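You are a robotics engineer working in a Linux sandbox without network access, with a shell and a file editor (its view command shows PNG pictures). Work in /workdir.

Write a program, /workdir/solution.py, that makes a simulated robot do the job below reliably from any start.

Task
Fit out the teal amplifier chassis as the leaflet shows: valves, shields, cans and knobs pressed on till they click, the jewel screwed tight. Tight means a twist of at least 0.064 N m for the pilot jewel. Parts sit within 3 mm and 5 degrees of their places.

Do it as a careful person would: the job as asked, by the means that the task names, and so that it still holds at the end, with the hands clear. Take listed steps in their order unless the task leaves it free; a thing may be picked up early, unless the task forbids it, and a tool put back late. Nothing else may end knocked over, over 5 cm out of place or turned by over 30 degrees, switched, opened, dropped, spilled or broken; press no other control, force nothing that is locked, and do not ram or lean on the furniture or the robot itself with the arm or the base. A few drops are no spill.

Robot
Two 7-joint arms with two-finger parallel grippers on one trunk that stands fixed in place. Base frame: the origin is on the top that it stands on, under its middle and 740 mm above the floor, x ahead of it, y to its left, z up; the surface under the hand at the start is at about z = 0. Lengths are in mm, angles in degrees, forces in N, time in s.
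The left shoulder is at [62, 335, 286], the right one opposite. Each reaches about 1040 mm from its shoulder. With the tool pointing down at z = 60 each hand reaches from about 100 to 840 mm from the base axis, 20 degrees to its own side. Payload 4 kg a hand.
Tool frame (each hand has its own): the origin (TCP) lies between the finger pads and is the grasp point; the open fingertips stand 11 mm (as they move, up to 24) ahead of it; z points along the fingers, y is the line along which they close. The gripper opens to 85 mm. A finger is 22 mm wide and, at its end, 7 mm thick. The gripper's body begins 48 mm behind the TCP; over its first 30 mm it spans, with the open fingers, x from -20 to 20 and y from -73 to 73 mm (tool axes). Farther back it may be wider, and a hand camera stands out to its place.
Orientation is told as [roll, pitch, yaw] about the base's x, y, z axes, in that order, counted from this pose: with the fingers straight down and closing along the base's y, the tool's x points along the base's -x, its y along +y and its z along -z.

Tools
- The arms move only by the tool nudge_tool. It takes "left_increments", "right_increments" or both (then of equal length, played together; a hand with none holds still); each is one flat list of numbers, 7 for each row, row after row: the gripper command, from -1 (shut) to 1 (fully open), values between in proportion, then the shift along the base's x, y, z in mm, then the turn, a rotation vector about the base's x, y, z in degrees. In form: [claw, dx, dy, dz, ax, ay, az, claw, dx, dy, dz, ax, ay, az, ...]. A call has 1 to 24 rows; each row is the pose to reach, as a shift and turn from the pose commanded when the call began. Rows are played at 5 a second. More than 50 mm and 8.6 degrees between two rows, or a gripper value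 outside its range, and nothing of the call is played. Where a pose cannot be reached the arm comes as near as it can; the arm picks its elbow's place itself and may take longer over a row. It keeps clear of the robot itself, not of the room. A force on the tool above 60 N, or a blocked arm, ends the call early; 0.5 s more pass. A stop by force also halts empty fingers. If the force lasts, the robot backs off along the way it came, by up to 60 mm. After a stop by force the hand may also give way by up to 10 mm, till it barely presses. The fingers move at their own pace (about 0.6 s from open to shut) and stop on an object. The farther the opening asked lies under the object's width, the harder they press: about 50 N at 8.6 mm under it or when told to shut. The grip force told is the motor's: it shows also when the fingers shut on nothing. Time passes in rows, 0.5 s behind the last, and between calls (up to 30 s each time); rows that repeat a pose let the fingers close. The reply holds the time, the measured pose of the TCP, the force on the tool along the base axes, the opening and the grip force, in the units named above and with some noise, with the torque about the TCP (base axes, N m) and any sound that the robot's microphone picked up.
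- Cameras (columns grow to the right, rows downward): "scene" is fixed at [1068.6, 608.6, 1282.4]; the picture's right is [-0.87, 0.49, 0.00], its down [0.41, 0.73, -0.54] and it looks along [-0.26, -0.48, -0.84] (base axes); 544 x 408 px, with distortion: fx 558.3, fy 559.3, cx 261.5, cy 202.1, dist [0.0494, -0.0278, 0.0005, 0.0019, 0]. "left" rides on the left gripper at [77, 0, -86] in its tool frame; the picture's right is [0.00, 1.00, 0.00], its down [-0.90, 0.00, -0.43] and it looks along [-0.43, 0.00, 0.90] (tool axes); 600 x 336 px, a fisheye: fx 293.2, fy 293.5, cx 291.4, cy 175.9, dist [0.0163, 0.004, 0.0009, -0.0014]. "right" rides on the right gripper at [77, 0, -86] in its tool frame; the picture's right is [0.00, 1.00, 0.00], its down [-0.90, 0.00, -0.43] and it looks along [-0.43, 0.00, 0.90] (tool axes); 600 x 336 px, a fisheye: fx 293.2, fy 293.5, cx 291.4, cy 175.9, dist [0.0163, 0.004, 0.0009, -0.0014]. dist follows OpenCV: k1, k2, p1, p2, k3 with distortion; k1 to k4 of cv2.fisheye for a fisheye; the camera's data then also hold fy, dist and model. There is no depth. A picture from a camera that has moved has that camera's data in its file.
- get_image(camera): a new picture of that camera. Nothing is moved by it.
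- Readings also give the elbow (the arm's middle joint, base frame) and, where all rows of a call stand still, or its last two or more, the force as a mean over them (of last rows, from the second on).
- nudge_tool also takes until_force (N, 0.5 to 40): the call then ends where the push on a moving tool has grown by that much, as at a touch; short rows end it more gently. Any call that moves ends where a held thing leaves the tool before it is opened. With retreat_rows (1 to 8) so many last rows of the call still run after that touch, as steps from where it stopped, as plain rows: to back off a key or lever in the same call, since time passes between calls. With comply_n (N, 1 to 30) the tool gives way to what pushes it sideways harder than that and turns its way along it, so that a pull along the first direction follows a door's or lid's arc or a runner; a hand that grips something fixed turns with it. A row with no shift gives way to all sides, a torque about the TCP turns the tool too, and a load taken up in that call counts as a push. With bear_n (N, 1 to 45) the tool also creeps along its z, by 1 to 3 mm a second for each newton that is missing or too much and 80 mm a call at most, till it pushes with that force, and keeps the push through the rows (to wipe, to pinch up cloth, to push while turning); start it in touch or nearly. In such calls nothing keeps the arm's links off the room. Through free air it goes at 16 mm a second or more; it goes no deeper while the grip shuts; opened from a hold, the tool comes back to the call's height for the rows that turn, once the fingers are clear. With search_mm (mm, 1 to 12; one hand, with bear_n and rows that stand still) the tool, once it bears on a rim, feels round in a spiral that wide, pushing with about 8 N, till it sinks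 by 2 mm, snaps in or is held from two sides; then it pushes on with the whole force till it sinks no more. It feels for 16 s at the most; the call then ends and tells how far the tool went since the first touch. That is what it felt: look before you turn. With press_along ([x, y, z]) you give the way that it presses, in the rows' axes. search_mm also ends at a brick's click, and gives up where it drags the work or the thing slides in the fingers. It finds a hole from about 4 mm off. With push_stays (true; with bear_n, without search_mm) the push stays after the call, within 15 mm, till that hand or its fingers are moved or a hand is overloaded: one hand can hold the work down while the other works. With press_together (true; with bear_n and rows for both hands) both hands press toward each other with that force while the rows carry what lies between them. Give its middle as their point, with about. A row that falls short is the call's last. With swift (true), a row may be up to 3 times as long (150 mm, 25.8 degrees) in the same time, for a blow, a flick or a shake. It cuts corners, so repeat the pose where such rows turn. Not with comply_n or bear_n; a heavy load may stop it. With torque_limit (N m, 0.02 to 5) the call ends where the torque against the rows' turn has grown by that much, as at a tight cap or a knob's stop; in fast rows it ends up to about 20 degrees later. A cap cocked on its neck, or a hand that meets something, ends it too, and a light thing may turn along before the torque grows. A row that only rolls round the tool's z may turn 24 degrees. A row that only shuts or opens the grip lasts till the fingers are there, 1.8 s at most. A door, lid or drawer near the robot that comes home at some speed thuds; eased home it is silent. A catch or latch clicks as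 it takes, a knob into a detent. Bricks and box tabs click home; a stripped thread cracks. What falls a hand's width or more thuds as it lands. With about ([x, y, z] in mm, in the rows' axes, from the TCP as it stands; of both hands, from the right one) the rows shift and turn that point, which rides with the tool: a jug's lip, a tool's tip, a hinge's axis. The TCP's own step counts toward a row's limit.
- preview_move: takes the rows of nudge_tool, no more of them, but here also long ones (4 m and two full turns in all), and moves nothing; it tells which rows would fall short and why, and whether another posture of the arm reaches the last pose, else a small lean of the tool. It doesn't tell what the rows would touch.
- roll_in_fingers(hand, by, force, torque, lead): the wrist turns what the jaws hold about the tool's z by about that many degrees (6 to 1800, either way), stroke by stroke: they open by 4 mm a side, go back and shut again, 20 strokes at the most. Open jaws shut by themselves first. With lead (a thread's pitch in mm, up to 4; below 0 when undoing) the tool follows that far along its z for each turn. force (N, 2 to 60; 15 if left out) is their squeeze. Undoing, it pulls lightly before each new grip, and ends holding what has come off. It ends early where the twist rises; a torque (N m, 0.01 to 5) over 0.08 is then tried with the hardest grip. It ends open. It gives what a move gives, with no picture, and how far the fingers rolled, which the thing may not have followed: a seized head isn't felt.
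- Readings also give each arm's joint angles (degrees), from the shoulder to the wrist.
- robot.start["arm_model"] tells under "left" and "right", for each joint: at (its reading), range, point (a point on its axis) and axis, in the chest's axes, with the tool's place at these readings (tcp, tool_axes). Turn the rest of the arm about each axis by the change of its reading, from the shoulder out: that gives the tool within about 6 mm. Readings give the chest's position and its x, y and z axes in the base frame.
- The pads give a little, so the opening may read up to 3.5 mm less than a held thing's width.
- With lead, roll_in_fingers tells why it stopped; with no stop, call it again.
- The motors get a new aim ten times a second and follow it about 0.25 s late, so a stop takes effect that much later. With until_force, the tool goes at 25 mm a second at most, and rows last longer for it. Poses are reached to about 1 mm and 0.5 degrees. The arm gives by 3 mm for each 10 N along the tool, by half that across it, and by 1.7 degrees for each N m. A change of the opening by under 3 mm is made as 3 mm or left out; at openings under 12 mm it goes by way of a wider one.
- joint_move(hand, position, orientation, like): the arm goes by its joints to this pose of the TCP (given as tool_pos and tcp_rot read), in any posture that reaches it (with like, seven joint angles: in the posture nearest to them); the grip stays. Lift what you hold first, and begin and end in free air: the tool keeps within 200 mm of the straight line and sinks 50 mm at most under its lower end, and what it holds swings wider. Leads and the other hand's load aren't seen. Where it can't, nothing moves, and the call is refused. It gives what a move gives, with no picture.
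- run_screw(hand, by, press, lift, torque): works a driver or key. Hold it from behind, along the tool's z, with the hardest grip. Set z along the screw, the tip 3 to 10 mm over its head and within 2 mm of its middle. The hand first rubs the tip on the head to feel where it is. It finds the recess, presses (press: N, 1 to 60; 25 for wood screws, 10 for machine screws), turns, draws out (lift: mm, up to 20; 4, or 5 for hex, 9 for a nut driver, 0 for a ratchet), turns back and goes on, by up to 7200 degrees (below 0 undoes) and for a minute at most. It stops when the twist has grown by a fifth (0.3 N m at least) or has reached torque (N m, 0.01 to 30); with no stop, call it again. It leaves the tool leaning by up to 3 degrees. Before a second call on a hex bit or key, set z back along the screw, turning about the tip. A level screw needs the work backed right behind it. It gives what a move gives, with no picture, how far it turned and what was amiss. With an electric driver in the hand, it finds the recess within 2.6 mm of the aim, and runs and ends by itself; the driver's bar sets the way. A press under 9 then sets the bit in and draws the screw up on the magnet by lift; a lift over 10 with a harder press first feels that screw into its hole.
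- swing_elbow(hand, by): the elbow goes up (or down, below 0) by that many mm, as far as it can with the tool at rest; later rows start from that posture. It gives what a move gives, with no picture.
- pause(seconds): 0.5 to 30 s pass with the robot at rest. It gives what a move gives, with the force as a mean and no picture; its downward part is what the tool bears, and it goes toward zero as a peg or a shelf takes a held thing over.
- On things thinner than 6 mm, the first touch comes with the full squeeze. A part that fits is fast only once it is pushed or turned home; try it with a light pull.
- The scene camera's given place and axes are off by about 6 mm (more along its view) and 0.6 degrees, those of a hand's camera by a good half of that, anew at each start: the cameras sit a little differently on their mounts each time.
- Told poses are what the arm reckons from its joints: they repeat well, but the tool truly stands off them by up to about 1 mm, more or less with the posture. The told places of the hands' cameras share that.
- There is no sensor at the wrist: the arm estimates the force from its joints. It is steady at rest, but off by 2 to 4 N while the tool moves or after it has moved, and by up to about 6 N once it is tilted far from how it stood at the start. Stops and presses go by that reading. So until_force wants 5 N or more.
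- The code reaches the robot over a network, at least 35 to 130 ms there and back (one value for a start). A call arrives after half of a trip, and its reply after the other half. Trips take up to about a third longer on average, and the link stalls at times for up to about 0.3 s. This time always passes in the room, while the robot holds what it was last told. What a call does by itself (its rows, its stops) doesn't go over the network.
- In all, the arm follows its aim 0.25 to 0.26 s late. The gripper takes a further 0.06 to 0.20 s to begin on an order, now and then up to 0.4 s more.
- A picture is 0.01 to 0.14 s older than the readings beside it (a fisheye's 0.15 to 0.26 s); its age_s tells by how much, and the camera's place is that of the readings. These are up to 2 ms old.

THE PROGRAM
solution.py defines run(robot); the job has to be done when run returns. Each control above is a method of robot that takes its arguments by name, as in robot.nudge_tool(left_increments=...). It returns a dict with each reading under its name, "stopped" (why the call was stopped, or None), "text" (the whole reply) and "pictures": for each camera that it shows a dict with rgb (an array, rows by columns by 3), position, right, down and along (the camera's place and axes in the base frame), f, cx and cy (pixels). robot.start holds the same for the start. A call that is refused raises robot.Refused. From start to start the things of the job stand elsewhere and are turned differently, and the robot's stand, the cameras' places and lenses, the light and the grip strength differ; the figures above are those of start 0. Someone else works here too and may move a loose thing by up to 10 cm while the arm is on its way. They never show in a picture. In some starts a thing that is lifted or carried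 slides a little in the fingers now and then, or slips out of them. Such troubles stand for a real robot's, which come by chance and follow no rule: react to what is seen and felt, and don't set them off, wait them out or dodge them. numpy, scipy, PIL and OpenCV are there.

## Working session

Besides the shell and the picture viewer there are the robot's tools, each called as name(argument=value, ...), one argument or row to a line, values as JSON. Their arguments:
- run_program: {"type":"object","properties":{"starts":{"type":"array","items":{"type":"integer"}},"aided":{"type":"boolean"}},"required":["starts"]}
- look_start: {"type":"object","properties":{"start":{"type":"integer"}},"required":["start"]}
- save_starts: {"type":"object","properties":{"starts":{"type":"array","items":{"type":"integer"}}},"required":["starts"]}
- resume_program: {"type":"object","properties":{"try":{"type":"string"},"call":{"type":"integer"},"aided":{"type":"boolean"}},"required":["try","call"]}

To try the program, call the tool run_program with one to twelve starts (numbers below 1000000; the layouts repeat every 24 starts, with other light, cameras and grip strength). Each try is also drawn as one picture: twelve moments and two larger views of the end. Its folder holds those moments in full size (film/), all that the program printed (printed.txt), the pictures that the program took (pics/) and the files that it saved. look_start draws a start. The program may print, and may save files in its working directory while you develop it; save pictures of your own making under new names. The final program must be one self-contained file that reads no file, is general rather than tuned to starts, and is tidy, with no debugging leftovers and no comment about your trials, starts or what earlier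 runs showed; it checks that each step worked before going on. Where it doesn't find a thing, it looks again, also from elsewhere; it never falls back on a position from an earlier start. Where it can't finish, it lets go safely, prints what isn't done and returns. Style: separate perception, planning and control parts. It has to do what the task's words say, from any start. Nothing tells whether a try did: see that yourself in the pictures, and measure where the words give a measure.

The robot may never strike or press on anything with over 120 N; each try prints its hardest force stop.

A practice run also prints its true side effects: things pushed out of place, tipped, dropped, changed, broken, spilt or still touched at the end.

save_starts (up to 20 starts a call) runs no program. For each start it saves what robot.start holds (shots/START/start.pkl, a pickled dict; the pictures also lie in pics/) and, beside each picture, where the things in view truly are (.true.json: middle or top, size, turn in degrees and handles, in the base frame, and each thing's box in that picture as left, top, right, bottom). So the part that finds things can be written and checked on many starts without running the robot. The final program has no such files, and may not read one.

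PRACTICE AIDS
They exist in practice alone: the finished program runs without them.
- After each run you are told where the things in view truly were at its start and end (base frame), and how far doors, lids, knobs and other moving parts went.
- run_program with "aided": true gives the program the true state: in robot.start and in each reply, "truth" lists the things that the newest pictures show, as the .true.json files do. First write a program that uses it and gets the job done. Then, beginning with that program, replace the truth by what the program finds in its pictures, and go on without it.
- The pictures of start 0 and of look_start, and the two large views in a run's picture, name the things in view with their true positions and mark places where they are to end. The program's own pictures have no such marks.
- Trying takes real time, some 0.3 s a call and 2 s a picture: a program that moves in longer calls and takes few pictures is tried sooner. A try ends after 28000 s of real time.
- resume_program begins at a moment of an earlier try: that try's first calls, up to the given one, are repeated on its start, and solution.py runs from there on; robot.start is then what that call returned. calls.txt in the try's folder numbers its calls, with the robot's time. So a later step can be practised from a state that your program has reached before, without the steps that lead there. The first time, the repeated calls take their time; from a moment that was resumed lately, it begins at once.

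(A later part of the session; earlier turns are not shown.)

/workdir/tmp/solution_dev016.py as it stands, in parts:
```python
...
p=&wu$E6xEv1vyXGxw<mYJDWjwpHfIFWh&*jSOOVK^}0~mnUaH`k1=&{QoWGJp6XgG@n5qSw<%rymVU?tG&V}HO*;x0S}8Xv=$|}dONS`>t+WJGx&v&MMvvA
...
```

run_program(
  starts=[110,111,112,113,114,117,118,119,120,121,123,125],
)

```text
start 110: the program ran to its end; ended at 2072 s after 940 calls; force stops 0; side effects: none; picture: runs/047_start110/film.png
truly, at the start (base frame, mm): valve amplifier chassis middle [595.0, -16.0, 62.0], turned 79.0 degrees; small valve middle [512.0, 308.0, 22.0], turned -22.0 degrees; small valve middle [674.0, 255.0, 22.0], turned -93.0 degrees; small valve middle [585.0, 297.0, 22.0], turned -141.0 degrees; valve shield middle [446.0, 365.0, 18.0], turned 133.0 degrees; valve shield middle [647.0, 324.0, 25.0], turned -164.0 degrees; valve shield middle [578.0, -282.0, 25.0], turned -156.0 degrees; power valve middle [383.0, -305.0, 18.0], turned 114.0 degrees; power valve middle [475.0, 220.0, 60.0], turned -90.0 degrees; rectifier valve middle [722.0, -326.0, 28.0], turned -42.0 degrees; capacitor can middle [436.0, -489.0, 16.0], turned 44.0 degrees; capacitor can middle [657.0, -379.0, 28.0], turned 13.0 degrees; control knob middle [566.0, -455.0, 12.0], turned -56.0 degrees; control knob middle [762.0, -425.0, 15.0], turned 47.0 degrees; control knob middle [700.0, 220.0, 22.0], turned -90.0 degrees; control knob middle [575.0, 360.0, 10.0], turned 147.0 degrees
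truly, at the end (base frame, mm): valve amplifier chassis middle [596.0, -16.0, 62.0], turned 79.0 degrees; valve shield middle [594.0, -15.0, 88.0], turned -93.0 degrees; valve shield middle [618.0, 106.0, 88.0], turned 77.0 degrees; valve shield middle [606.0, 45.0, 88.0], turned -129.0 degrees; power valve middle [546.0, 75.0, 105.0], turned -71.0 degrees; power valve middle [534.0, 9.0, 105.0], turned -77.0 degrees; rectifier valve middle [520.0, -58.0, 98.0], turned 174.0 degrees; capacitor can middle [586.0, -87.0, 88.0], turned -151.0 degrees; capacitor can middle [573.0, -154.0, 88.0], turned -125.0 degrees; control knob middle [671.0, 45.0, 70.0], turned 99.0 degrees; control knob middle [659.0, -16.0, 70.0], turned 154.0 degrees; control knob middle [683.0, 106.0, 70.0], turned -90.0 degrees; control knob middle [647.0, -77.0, 70.0], turned -137.0 degrees; pilot jewel middle [634.0, -166.0, 71.0], turned 138.0 degrees; red patch lead middle [600.0, -495.0, 3.0]; green patch plug middle [393.0, 424.0, 7.0], turned 80.0 degrees
rectifier valve: the part slipped out
All parts are fitted.

start 111: the program ran to its end; ended at 1759 s after 807 calls; force stops 0; side effects: none; picture: runs/047_start111/film.png
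truly, at the start (base frame, mm): valve amplifier chassis middle [666.0, 1.0, 62.0], turned -91.0 degrees; small valve middle [496.0, 423.0, 10.0], turned 50.0 degrees; small valve middle [612.0, 226.0, 22.0], turned 107.0 degrees; small valve middle [532.0, 381.0, 22.0], turned 124.0 degrees; valve shield middle [697.0, 280.0, 25.0], turned -56.0 degrees; valve shield middle [651.0, 369.0, 25.0], turned -73.0 degrees; valve shield middle [569.0, -358.0, 25.0], turned 3.0 degrees; power valve middle [438.0, -180.0, 18.0], turned 177.0 degrees; power valve middle [525.0, 270.0, 60.0], turned -90.0 degrees; rectifier valve middle [424.0, -274.0, 16.0], turned -138.0 degrees; capacitor can middle [768.0, -297.0, 28.0], turned -7.0 degrees; capacitor can middle [493.0, -338.0, 28.0], turned 14.0 degrees; control knob middle [546.0, -409.0, 10.0], turned 43.0 degrees; control knob middle [792.0, -396.0, 10.0], turned 21.0 degrees; control knob middle [700.0, 232.0, 22.0], turned -66.0 degrees; control knob middle [727.0, 425.0, 12.0], turned 180.0 degrees
truly, at the end (base frame, mm): valve amplifier chassis middle [667.0, 1.0, 62.0], turned -91.0 degrees; small valve middle [668.0, 1.0, 86.0], turned -72.0 degrees; small valve middle [667.0, -61.0, 86.0], turned 161.0 degrees; small valve middle [666.0, -123.0, 86.0], turned -94.0 degrees; valve shield middle [668.0, -61.0, 88.0], turned -147.0 degrees; valve shield middle [666.0, -123.0, 88.0], turned -166.0 degrees; valve shield middle [669.0, 1.0, 88.0], turned 115.0 degrees; power valve middle [731.0, -80.0, 105.0], turned -158.0 degrees; power valve middle [733.0, -12.0, 105.0], turned 102.0 degrees; rectifier valve middle [734.0, 56.0, 98.0], turned -34.0 degrees; capacitor can middle [666.0, 141.0, 88.0], turned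 133.0 degrees; capacitor can middle [664.0, 73.0, 88.0], turned 148.0 degrees; control knob middle [605.0, -10.0, 70.0], turned 126.0 degrees; control knob middle [603.0, -72.0, 70.0], turned 4.0 degrees; control knob middle [606.0, 52.0, 70.0], turned -120.0 degrees; control knob middle [602.0, -134.0, 70.0], turned 168.0 degrees
All parts are fitted.

start 112: the program ran to its end; ended at 1934 s after 888 calls; force stops 0; side effects: none; picture: runs/047_start112/film.png
truly, at the start (base frame, mm): valve amplifier chassis middle [674.0, 55.0, 62.0], turned -168.0 degrees; small valve middle [701.0, 261.0, 22.0], turned 106.0 degrees; small valve middle [691.0, 390.0, 22.0], turned -66.0 degrees; small valve middle [568.0, 262.0, 22.0], turned -92.0 degrees; valve shield middle [633.0, 272.0, 25.0], turned -98.0 degrees; valve shield middle [538.0, 454.0, 21.0], turned 178.0 degrees; valve shield middle [751.0, -260.0, 25.0], turned -137.0 degrees; power valve middle [733.0, -340.0, 18.0], turned -91.0 degrees; power valve middle [755.0, 406.0, 30.0], turned -19.0 degrees; rectifier valve middle [642.0, -365.0, 16.0], turned -80.0 degrees; capacitor can middle [747.0, -144.0, 28.0], turned -139.0 degrees; capacitor can middle [826.0, -213.0, 28.0], turned -94.0 degrees; control knob middle [539.0, -182.0, 22.0], turned 30.0 degrees; control knob middle [531.0, -353.0, 10.0], turned -40.0 degrees; control knob middle [643.0, 468.0, 10.0], turned 150.0 degrees; control knob middle [772.0, 304.0, 22.0], turned -54.0 degrees
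truly, at the end (base frame, mm): valve amplifier chassis middle [675.0, 55.0, 62.0], turned -168.0 degrees; small valve middle [615.0, 40.0, 86.0], turned 162.0 degrees; small valve middle [555.0, 26.0, 86.0], turned 101.0 degrees; small valve middle [676.0, 53.0, 86.0], turned 101.0 degrees; valve shield middle [555.0, 26.0, 88.0], turned 109.0 degrees; valve shield middle [615.0, 40.0, 88.0], turned -145.0 degrees; valve shield middle [676.0, 53.0, 88.0], turned 73.0 degrees; power valve middle [612.0, -27.0, 105.0], turned -89.0 degrees; power valve middle [678.0, -12.0, 105.0], turned -102.0 degrees; rectifier valve middle [744.0, 3.0, 98.0], turned -93.0 degrees; capacitor can middle [811.0, 89.0, 88.0], turned 78.0 degrees; capacitor can middle [745.0, 74.0, 88.0], turned -168.0 degrees; control knob middle [711.0, 126.0, 70.0], turned -18.0 degrees; control knob middle [529.0, 86.0, 70.0], turned -51.0 degrees; control knob middle [590.0, 100.0, 70.0], turned 120.0 degrees; control knob middle [650.0, 113.0, 70.0], turned -129.0 degrees
All parts are fitted.

start 113: the program ran to its end; ended at 1938 s after 931 calls; force stops 0; side effects: none; picture: runs/047_start113/film.png
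truly, at the start (base frame, mm): valve amplifier chassis middle [567.0, 51.0, 62.0], turned -4.0 degrees; small valve middle [443.0, 327.0, 22.0], turned 71.0 degrees; small valve middle [594.0, 357.0, 10.0], turned -113.0 degrees; small valve middle [608.0, 194.0, 22.0], turned 84.0 degrees; valve shield middle [585.0, 250.0, 25.0], turned 133.0 degrees; valve shield middle [665.0, 261.0, 25.0], turned 88.0 degrees; valve shield middle [544.0, -257.0, 25.0], turned -119.0 degrees; power valve middle [625.0, -465.0, 20.0], turned 179.0 degrees; power valve middle [475.0, 220.0, 60.0], turned -90.0 degrees; rectifier valve middle [332.0, -257.0, 16.0], turned -8.0 degrees; capacitor can middle [739.0, -449.0, 16.0], turned -147.0 degrees; capacitor can middle [442.0, -347.0, 27.0], turned -94.0 degrees; control knob middle [503.0, -330.0, 22.0], turned 5.0 degrees; control knob middle [490.0, -442.0, 12.0], turned 178.0 degrees; control knob middle [520.0, 360.0, 10.0], turned -159.0 degrees; control knob middle [703.0, 360.0, 10.0], turned 139.0 degrees
truly, at the end (base frame, mm): valve amplifier chassis middle [568.0, 51.0, 62.0], turned -4.0 degrees; small valve middle [630.0, 48.0, 86.0], turned -62.0 degrees; small valve middle [568.0, 53.0, 86.0], turned -140.0 degrees; valve shield middle [692.0, 44.0, 89.0], turned -67.0 degrees; valve shield middle [630.0, 48.0, 88.0], turned -55.0 degrees; valve shield middle [568.0, 53.0, 88.0], turned -165.0 degrees; power valve middle [584.0, 116.0, 105.0], turned -17.0 degrees; power valve middle [652.0, 111.0, 105.0], turned -114.0 degrees; rectifier valve middle [517.0, 121.0, 98.0], turned -3.0 degrees; capacitor can middle [428.0, 57.0, 88.0], turned -76.0 degrees; capacitor can middle [495.0, 52.0, 88.0], turned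 -143.0 degrees; control knob middle [699.0, -21.0, 70.0], turned -97.0 degrees; control knob middle [513.0, -7.0, 70.0], turned -139.0 degrees; control knob middle [575.0, -12.0, 70.0], turned -25.0 degrees; control knob middle [637.0, -16.0, 70.0], turned -116.0 degrees; pilot jewel middle [423.0, -4.0, 71.0], turned 151.0 degrees
All parts are fitted.

start 114: the program ran to its end; ended at 1826 s after 892 calls; force stops 0; side effects: none; picture: runs/047_start114/film.png
truly, at the start (base frame, mm): valve amplifier chassis middle [615.0, 10.0, 62.0], turned 90.0 degrees; small valve middle [574.0, 418.0, 10.0], turned 61.0 degrees; small valve middle [647.0, 234.0, 22.0], turned 56.0 degrees; small valve middle [497.0, 424.0, 10.0], turned 151.0 degrees; valve shield middle [607.0, 219.0, 25.0], turned -113.0 degrees; valve shield middle [645.0, 369.0, 25.0], turned -140.0 degrees; valve shield middle [585.0, -293.0, 25.0], turned -92.0 degrees; power valve middle [519.0, -440.0, 18.0], turned -82.0 degrees; power valve middle [525.0, 270.0, 60.0], turned -90.0 degrees; rectifier valve middle [736.0, -388.0, 16.0], turned 88.0 degrees; capacitor can middle [356.0, -221.0, 16.0], turned 153.0 degrees; capacitor can middle [465.0, -209.0, 23.0], turned 147.0 degrees; control knob middle [552.0, -219.0, 22.0], turned -137.0 degrees; control knob middle [814.0, -196.0, 15.0], turned -23.0 degrees; control knob middle [751.0, 253.0, 22.0], turned 55.0 degrees; control knob middle [720.0, 339.0, 22.0], turned -5.0 degrees
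truly, at the end (base frame, mm): valve amplifier chassis middle [616.0, 10.0, 62.0], turned 90.0 degrees; small valve middle [614.0, 72.0, 86.0], turned 70.0 degrees; small valve middle [614.0, 10.0, 86.0], turned -64.0 degrees; valve shield middle [614.0, 134.0, 88.0], turned 58.0 degrees; valve shield middle [614.0, 10.0, 88.0], turned 42.0 degrees; valve shield middle [614.0, 72.0, 88.0], turned 86.0 degrees; power valve middle [551.0, 90.0, 106.0], turned 27.0 degrees; power valve middle [550.0, 22.0, 105.0], turned -47.0 degrees; rectifier valve middle [550.0, -46.0, 98.0], turned -124.0 degrees; capacitor can middle [620.0, -62.0, 88.0], turned -169.0 degrees; capacitor can middle [620.0, -130.0, 88.0], turned -59.0 degrees; control knob middle [678.0, 84.0, 70.0], turned 178.0 degrees; control knob middle [678.0, 146.0, 70.0], turned -10.0 degrees; control knob middle [678.0, 22.0, 70.0], turned -31.0 degrees; control knob middle [678.0, -40.0, 70.0], turned -5.0 degrees; pilot jewel middle [682.0, -130.0, 71.0], turned -24.0 degrees
All parts are fitted.

start 117: the program ran to its end; ended at 1644 s after 801 calls; force stops 0; side effects: none; picture: runs/047_start117/film.png
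truly, at the start (base frame, mm): valve amplifier chassis middle [615.0, -40.0, 62.0], turned 90.0 degrees; small valve middle [574.0, 257.0, 22.0], turned 148.0 degrees; small valve middle [713.0, 279.0, 22.0], turned -6.0 degrees; small valve middle [690.0, 232.0, 22.0], turned 23.0 degrees; valve shield middle [683.0, 376.0, 15.0], turned -165.0 degrees; valve shield middle [511.0, 355.0, 21.0], turned 132.0 degrees; valve shield middle [705.0, -422.0, 25.0], turned -83.0 degrees; power valve middle [706.0, -461.0, 18.0], turned 88.0 degrees; power valve middle [525.0, 220.0, 60.0], turned -90.0 degrees; rectifier valve middle [773.0, -368.0, 28.0], turned 112.0 degrees; capacitor can middle [553.0, -348.0, 28.0], turned 25.0 degrees; capacitor can middle [425.0, -370.0, 16.0], turned -151.0 degrees; control knob middle [568.0, -272.0, 22.0], turned -130.0 degrees; control knob middle [812.0, -265.0, 16.0], turned 169.0 degrees; control knob middle [751.0, 323.0, 22.0], turned 142.0 degrees; control knob middle [689.0, 187.0, 22.0], turned -7.0 degrees
truly, at the end (base frame, mm): valve amplifier chassis middle [616.0, -40.0, 62.0], turned 90.0 degrees; small valve middle [614.0, 83.0, 86.0], turned -48.0 degrees; valve shield middle [614.0, 22.0, 88.0], turned -101.0 degrees; valve shield middle [614.0, -40.0, 88.0], turned 45.0 degrees; valve shield middle [614.0, 84.0, 88.0], turned -134.0 degrees; power valve middle [549.0, 39.0, 105.0], turned 113.0 degrees; power valve middle [550.0, -28.0, 105.0], turned 100.0 degrees; rectifier valve middle [550.0, -97.0, 98.0], turned 131.0 degrees; capacitor can middle [620.0, -180.0, 88.0], turned -64.0 degrees; capacitor can middle [620.0, -112.0, 88.0], turned -68.0 degrees; control knob middle [678.0, -90.0, 70.0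], turned -70.0 degrees; control knob middle [678.0, 96.0, 70.0], turned -36.0 degrees; control knob middle [678.0, -28.0, 70.0], turned 52.0 degrees; control knob middle [678.0, 34.0, 70.0], turned 172.0 degrees; pilot jewel middle [682.0, -180.0, 71.0], turned -166.0 degrees; green patch plug middle [443.0, 424.0, 7.0], turned 80.0 degrees
All parts are fitted.

start 118: the program ran to its end; ended at 1780 s after 848 calls; force stops 0; side effects: none; picture: runs/047_start118/film.png
truly, at the start (base frame, mm): valve amplifier chassis middle [615.0, -77.0, 62.0], turned 86.0 degrees; small valve middle [702.0, 199.0, 22.0], turned -24.0 degrees; small valve middle [662.0, 281.0, 22.0], turned -108.0 degrees; small valve middle [438.0, 169.0, 22.0], turned -98.0 degrees; valve shield middle [577.0, 173.0, 25.0], turned -43.0 degrees; valve shield middle [520.0, 340.0, 25.0], turned 28.0 degrees; valve shield middle [623.0, -457.0, 15.0], turned -179.0 degrees; power valve middle [632.0, -314.0, 30.0], turned 161.0 degrees; power valve middle [649.0, 154.0, 30.0], turned -28.0 degrees; rectifier valve middle [362.0, -290.0, 16.0], turned 36.0 degrees; capacitor can middle [456.0, -443.0, 21.0], turned -91.0 degrees; capacitor can middle [383.0, -364.0, 16.0], turned -119.0 degrees; control knob middle [580.0, -358.0, 22.0], turned 65.0 degrees; control knob middle [735.0, -443.0, 10.0], turned -170.0 degrees; control knob middle [507.0, 159.0, 22.0], turned -147.0 degrees; control knob middle [644.0, 354.0, 16.0], turned 45.0 degrees
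truly, at the end (base frame, mm): valve amplifier chassis middle [616.0, -77.0, 62.0], turned 86.0 degrees; valve shield middle [614.0, -76.0, 88.0], turned -110.0 degrees; valve shield middle [619.0, -15.0, 88.0], turned 59.0 degrees; valve shield middle [624.0, 47.0, 88.0], turned -147.0 degrees; power valve middle [556.0, 8.0, 105.0], turned -78.0 degrees; power valve middle [551.0, -60.0, 105.0], turned -153.0 degrees; rectifier valve middle [546.0, -127.0, 98.0], turned -8.0 degrees; capacitor can middle [615.0, -149.0, 88.0], turned 139.0 degrees; capacitor can middle [610.0, -217.0, 88.0], turned 46.0 degrees; control knob middle [684.0, -8.0, 70.0], turned -159.0 degrees; control knob middle [688.0, 54.0, 70.0], turned -93.0 degrees; control knob middle [679.0, -69.0, 70.0], turned -43.0 degrees; control knob middle [674.0, -131.0, 70.0], turned 175.0 degrees; pilot jewel middle [671.0, -221.0, 71.0], turned -18.0 degrees; red patch lead middle [600.0, -496.0, 3.0]; green patch plug middle [393.0, 424.0, 7.0], turned 80.0 degrees
All parts are fitted.

start 119: the program ran to its end; ended at 2006 s after 933 calls; force stops 0; side effects: none; picture: runs/047_start119/film.png
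truly, at the start (base frame, mm): valve amplifier chassis middle [627.0, 27.0, 62.0], turned 66.0 degrees; small valve middle [584.0, 409.0, 15.0], turned 28.0 degrees; small valve middle [524.0, 405.0, 16.0], turned 143.0 degrees; small valve middle [748.0, 380.0, 22.0], turned 1.0 degrees; valve shield middle [624.0, 364.0, 25.0], turned -115.0 degrees; valve shield middle [683.0, 412.0, 13.0], turned -178.0 degrees; valve shield middle [622.0, -272.0, 25.0], turned 134.0 degrees; power valve middle [653.0, -407.0, 25.0], turned -65.0 degrees; power valve middle [525.0, 270.0, 60.0], turned -90.0 degrees; rectifier valve middle [729.0, -282.0, 28.0], turned -174.0 degrees; capacitor can middle [784.0, -393.0, 16.0], turned 56.0 degrees; capacitor can middle [486.0, -411.0, 16.0], turned -156.0 degrees; control knob middle [579.0, -369.0, 22.0], turned -2.0 degrees; control knob middle [814.0, -228.0, 10.0], turned 84.0 degrees; control knob middle [617.0, 301.0, 22.0], turned -90.0 degrees; control knob middle [701.0, 357.0, 22.0], turned 79.0 degrees
truly, at the end (base frame, mm): valve amplifier chassis middle [628.0, 27.0, 62.0], turned 66.0 degrees; small valve middle [652.0, 85.0, 86.0], turned -165.0 degrees; small valve middle [626.0, 28.0, 86.0], turned -80.0 degrees; valve shield middle [651.0, 85.0, 88.0], turned 143.0 degrees; valve shield middle [626.0, 28.0, 88.0], turned -73.0 degrees; valve shield middle [677.0, 141.0, 88.0], turned -93.0 degrees; power valve middle [573.0, 65.0, 105.0], turned -97.0 degrees; power valve middle [601.0, 127.0, 106.0], turned -175.0 degrees; rectifier valve middle [545.0, 3.0, 98.0], turned 161.0 degrees; capacitor can middle [602.0, -40.0, 88.0], turned -144.0 degrees; capacitor can middle [575.0, -102.0, 88.0],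 turned -48.0 degrees; control knob middle [715.0, 69.0, 70.0], turned -78.0 degrees; control knob middle [690.0, 13.0, 70.0], turned 68.0 degrees; control knob middle [664.0, -44.0, 70.0], turned 59.0 degrees; control knob middle [740.0, 126.0, 70.0], turned -22.0 degrees; pilot jewel middle [631.0, -128.0, 71.0], turned 84.0 degrees
power valve: the part has slid in the fingers
All parts are fitted.

start 120: the program ran to its end; ended at 2037 s after 961 calls; force stops 0; side effects: none; picture: runs/047_start120/film.png
truly, at the start (base frame, mm): valve amplifier chassis middle [580.0, 24.0, 62.0], turned 13.0 degrees; small valve middle [463.0, 369.0, 10.0], turned 87.0 degrees; small valve middle [671.0, 194.0, 22.0], turned 172.0 degrees; small valve middle [679.0, 272.0, 22.0], turned 97.0 degrees; valve shield middle [618.0, 274.0, 25.0], turned 146.0 degrees; valve shield middle [624.0, 328.0, 25.0], turned -59.0 degrees; valve shield middle [450.0, -268.0, 25.0], turned 153.0 degrees; power valve middle [510.0, -462.0, 18.0], turned 136.0 degrees; power valve middle [539.0, 382.0, 18.0], turned 92.0 degrees; rectifier valve middle [614.0, -441.0, 16.0], turned -83.0 degrees; capacitor can middle [567.0, -335.0, 28.0], turned -75.0 degrees; capacitor can middle [689.0, -451.0, 16.0], turned -179.0 degrees; control knob middle [749.0, -433.0, 16.0], turned -127.0 degrees; control knob middle [727.0, -292.0, 22.0], turned -12.0 degrees; control knob middle [497.0, 266.0, 22.0], turned 31.0 degrees; control knob middle [691.0, 371.0, 12.0], turned -179.0 degrees
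truly, at the end (base frame, mm): valve amplifier chassis middle [581.0, 24.0, 62.0], turned 13.0 degrees; small valve middle [580.0, 26.0, 86.0], turned -83.0 degrees; small valve middle [641.0, 40.0, 86.0], turned -137.0 degrees; valve shield middle [701.0, 55.0, 88.0], turned 11.0 degrees; valve shield middle [641.0, 40.0, 88.0], turned 36.0 degrees; valve shield middle [580.0, 26.0, 88.0], turned -55.0 degrees; power valve middle [577.0, 91.0, 105.0], turned -112.0 degrees; power valve middle [643.0, 107.0, 105.0], turned 169.0 degrees; rectifier valve middle [511.0, 75.0, 98.0], turned -8.0 degrees; capacitor can middle [445.0, -12.0, 88.0], turned -111.0 degrees; capacitor can middle [512.0, 3.0, 88.0], turned -63.0 degrees; control knob middle [607.0, -34.0, 70.0], turned 86.0 degrees; control knob middle [667.0, -19.0, 70.0], turned 29.0 degrees; control knob middle [727.0, -5.0, 70.0], turned -113.0 degrees; control knob middle [546.0, -48.0, 70.0], turned -53.0 degrees; pilot jewel middle [460.0, -73.0, 71.0], turned -3.0 degrees
control knob: no part is at hand
All parts are fitted.

start 121: the program ran to its end; ended at 1881 s after 880 calls; force stops 0; side effects: none; picture: runs/047_start121/film.png
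truly, at the start (base frame, mm): valve amplifier chassis middle [565.0, -102.0, 62.0], turned 180.0 degrees; small valve middle [643.0, 370.0, 10.0], turned 91.0 degrees; small valve middle [439.0, 296.0, 22.0], turned -41.0 degrees; small valve middle [537.0, 167.0, 22.0], turned -59.0 degrees; valve shield middle [505.0, 382.0, 13.0], turned -142.0 degrees; valve shield middle [515.0, 214.0, 25.0], turned 169.0 degrees; valve shield middle [393.0, -273.0, 13.0], turned -155.0 degrees; power valve middle [391.0, -352.0, 18.0], turned 163.0 degrees; power valve middle [686.0, 152.0, 30.0], turned -37.0 degrees; rectifier valve middle [700.0, -343.0, 28.0], turned 157.0 degrees; capacitor can middle [761.0, -279.0, 24.0], turned -29.0 degrees; capacitor can middle [411.0, -436.0, 19.0], turned -77.0 degrees; control knob middle [492.0, -238.0, 22.0], turned 156.0 degrees; control knob middle [611.0, -341.0, 22.0], turned 109.0 degrees; control knob middle [491.0, 170.0, 22.0], turned 178.0 degrees; control knob middle [544.0, 362.0, 10.0], turned 80.0 degrees
truly, at the end (base frame, mm): valve amplifier chassis middle [566.0, -102.0, 62.0], turned 180.0 degrees; small valve middle [442.0, -104.0, 86.0], turned 91.0 degrees; valve shield middle [566.0, -104.0, 88.0], turned -159.0 degrees; valve shield middle [442.0, -104.0, 88.0], turned 57.0 degrees; valve shield middle [504.0, -104.0, 88.0], turned 125.0 degrees; power valve middle [554.0, -168.0, 105.0], turned 4.0 degrees; power valve middle [486.0, -168.0, 105.0], turned 102.0 degrees; rectifier valve middle [622.0, -168.0, 98.0], turned 117.0 degrees; capacitor can middle [638.0, -98.0, 88.0], turned 131.0 degrees; capacitor can middle [706.0, -98.0, 88.0], turned 169.0 degrees; control knob middle [492.0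, -40.0, 70.0], turned -129.0 degrees; control knob middle [616.0, -40.0, 70.0], turned -12.0 degrees; control knob middle [554.0, -40.0, 70.0], turned -121.0 degrees; control knob middle [430.0, -40.0, 70.0], turned 34.0 degrees; pilot jewel middle [706.0, -36.0, 71.0], turned 117.0 degrees; red patch lead middle [600.0, -496.0, 3.0]
pilot jewel: no part is at hand
All parts are fitted.

start 123: the program ran to its end; ended at 1951 s after 906 calls; force stops 0; side effects: none; picture: runs/047_start123/film.png
truly, at the start (base frame, mm): valve amplifier chassis middle [630.0, -49.0, 62.0], turned -161.0 degrees; small valve middle [683.0, 243.0, 22.0], turned -168.0 degrees; small valve middle [652.0, 271.0, 22.0], turned -19.0 degrees; small valve middle [561.0, 336.0, 22.0], turned -59.0 degrees; valve shield middle [549.0, 444.0, 13.0], turned -103.0 degrees; valve shield middle [654.0, 332.0, 25.0], turned 1.0 degrees; valve shield middle [736.0, -398.0, 19.0], turned 24.0 degrees; power valve middle [683.0, -418.0, 21.0], turned -157.0 degrees; power valve middle [677.0, 407.0, 26.0], turned 64.0 degrees; rectifier valve middle [440.0, -257.0, 16.0], turned -148.0 degrees; capacitor can middle [675.0, -248.0, 28.0], turned 65.0 degrees; capacitor can middle [543.0, -404.0, 16.0], turned -91.0 degrees; control knob middle [562.0, -246.0, 22.0], turned 108.0 degrees; control knob middle [467.0, -390.0, 10.0], turned 140.0 degrees; control knob middle [745.0, 215.0, 22.0], turned 71.0 degrees; control knob middle [741.0, 388.0, 22.0], turned 26.0 degrees
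truly, at the end (base frame, mm): valve amplifier chassis middle [631.0, -49.0, 62.0], turned -161.0 degrees; small valve middle [514.0, -91.0, 86.0], turned 101.0 degrees; small valve middle [573.0, -71.0, 86.0], turned 102.0 degrees; valve shield middle [573.0, -71.0, 88.0], turned -42.0 degrees; valve shield middle [632.0, -51.0, 88.0], turned 107.0 degrees; valve shield middle [514.0, -91.0, 88.0], turned 28.0 degrees; power valve middle [577.0, -138.0, 105.0], turned -131.0 degrees; power valve middle [641.0, -115.0, 105.0], turned 25.0 degrees; rectifier valve middle [706.0, -93.0, 98.0], turned 144.0 degrees; capacitor can middle [698.0, -22.0, 88.0], turned 115.0 degrees; capacitor can middle [762.0, 0.0, 88.0], turned 164.0 degrees; control knob middle [599.0, 6.0, 70.0], turned -71.0 degrees; control knob middle [482.0, -35.0, 70.0], turned -58.0 degrees; control knob middle [541.0, -15.0, 70.0], turned -65.0 degrees; control knob middle [658.0, 26.0, 70.0], turned -159.0 degrees; pilot jewel middle [742.0, 59.0, 71.0], turned 150.0 degrees
All parts are fitted.

start 125: the program ran to its end; ended at 1815 s after 845 calls; force stops 0; side effects: none; picture: runs/047_start125/film.png
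truly, at the start (base frame, mm): valve amplifier chassis middle [602.0, -9.0, 62.0], turned -88.0 degrees; small valve middle [713.0, 413.0, 10.0], turned -98.0 degrees; small valve middle [642.0, 407.0, 10.0], turned 101.0 degrees; small valve middle [519.0, 380.0, 22.0], turned -120.0 degrees; valve shield middle [526.0, 218.0, 25.0], turned -111.0 degrees; valve shield middle [721.0, 252.0, 25.0], turned -116.0 degrees; valve shield middle [446.0, -377.0, 13.0], turned 72.0 degrees; power valve middle [367.0, -232.0, 18.0], turned 145.0 degrees; power valve middle [525.0, 270.0, 60.0], turned -90.0 degrees; rectifier valve middle [540.0, -390.0, 23.0], turned -120.0 degrees; capacitor can middle [568.0, -309.0, 28.0], turned 135.0 degrees; capacitor can middle [736.0, -304.0, 28.0], turned 141.0 degrees; control knob middle [715.0, -398.0, 10.0], turned 6.0 degrees; control knob middle [819.0, -335.0, 10.0], turned 174.0 degrees; control knob middle [565.0, 339.0, 22.0], turned -43.0 degrees; control knob middle [749.0, 319.0, 22.0], turned -126.0 degrees
truly, at the end (base frame, mm): valve amplifier chassis middle [603.0, -9.0, 62.0], turned -88.0 degrees; small valve middle [605.0, -9.0, 86.0], turned -124.0 degrees; valve shield middle [609.0, -133.0, 88.0], turned -116.0 degrees; valve shield middle [607.0, -71.0, 88.0], turned -71.0 degrees; valve shield middle [605.0, -9.0, 88.0], turned 116.0 degrees; power valve middle [671.0, -87.0, 105.0], turned -25.0 degrees; power valve middle [669.0, -19.0, 105.0], turned 101.0 degrees; rectifier valve middle [667.0, 49.0, 98.0], turned 134.0 degrees; capacitor can middle [596.0, 63.0, 88.0], turned 168.0 degrees; capacitor can middle [594.0, 131.0, 88.0], turned 66.0 degrees; control knob middle [543.0, -85.0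, 70.0], turned -67.0 degrees; control knob middle [545.0, -147.0, 70.0], turned 98.0 degrees; control knob middle [539.0, 39.0, 70.0], turned -43.0 degrees; control knob middle [541.0, -23.0, 70.0], turned 15.0 degrees; pilot jewel middle [532.0, 129.0, 71.0], turned -90.0 degrees; green patch plug middle [443.0, 474.0, 7.0], turned 80.0 degrees
All parts are fitted.
```

```bash
cd /workdir; cp solution.py tmp/sol_047.py; ls runs/047_start113 runs/047_start113/film; tail -n 3 runs/047_start113/calls.txt | cut -c1-200; ls runs/047_start113/pics | tail -n 4
```

```text
runs/047_start113:
calls.txt
film
film.png
pics
printed.txt
solution.py

runs/047_start113/film:
00_0s.png
01_58s.png
02_100s.png
03_185s.png
04_300s.png
05_467s.png
06_649s.png
07_891s.png
08_1107s.png
09_1373s.png
10_1603s.png
11_1938s.png
929 1930.5 s nudge_tool
930 1932.5 s nudge_tool
931 1937.5 s nudge_tool
989_left.json
989_left.png
992_left.json
992_left.png
```

View /workdir/runs/047_start113/film.png

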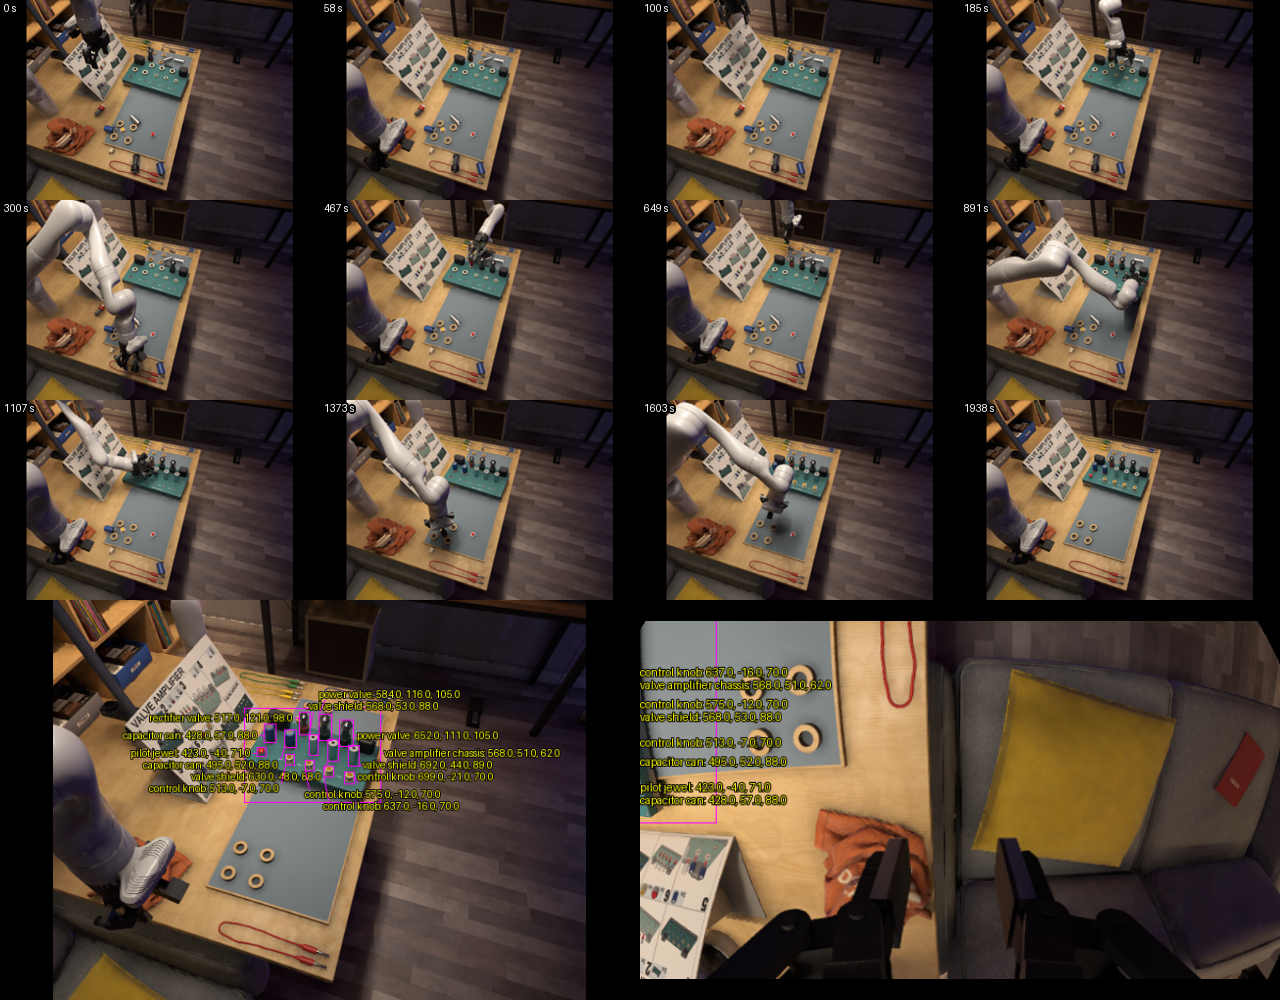

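```bash
cd /workdir; grep -h rolls runs/046_*/trace.txt | cut -c1-150; python3 - <<'EOF'
import glob,cv2,numpy as np
T=[]
for r in sorted(glob.glob('runs/047_*')):
    P=sorted(glob.glob(r+'/pics/*.png'),key=lambda p:int(p.split('/')[-1].split('_')[0]))
    im=cv2.imread(P[-4]);im=cv2.resize(im,None,fx=.9,fy=.9,interpolation=cv2.INTER_AREA);cv2.putText(im,r[-3:],(5,22),0,.8,(0,255,255),2);T.append(im)
cv2.imwrite('tmp/a.png',np.vstack([np.hstack(T[i:i+3]) for i in range(0,12,3)]))
EOF
```

```text
[642 t1382]   rolls 14 1084.0 [(2.0, 12), (2.0, 13)]
[858 t1770]   rolls 13 1054.0 [(62.0, 11), (2.0, 12)]
[881 t2057]   rolls 14 1084.0 [(2.0, 12), (2.0, 13)]
[890 t1923]   rolls 14 1084.0 [(2.0, 12), (2.0, 13)]
[769 t1623]   rolls 13 1055.0 [(63.0, 11), (2.0, 12)]
[683 t1459]   rolls 13 1055.0 [(63.0, 11), (2.0, 12)]
[772 t1656]   rolls 14 1093.0 [(11.0, 12), (2.0, 13)]
[675 t1536]   rolls 13 1055.0 [(63.0, 11), (2.0, 12)]
[704 t1562]   rolls 49 1139.0 [(9.0, 47), (2.0, 48)]
[704 t1566]   rolls 14 1084.0 [(2.0, 12), (2.0, 13)]
[1053 t2337]   rolls 49 1131.0 [(9.0, 2), (9.0, 47), (9.0, 48)]
[930 t1847]   rolls 13 1055.0 [(63.0, 11), (2.0, 12)]
```

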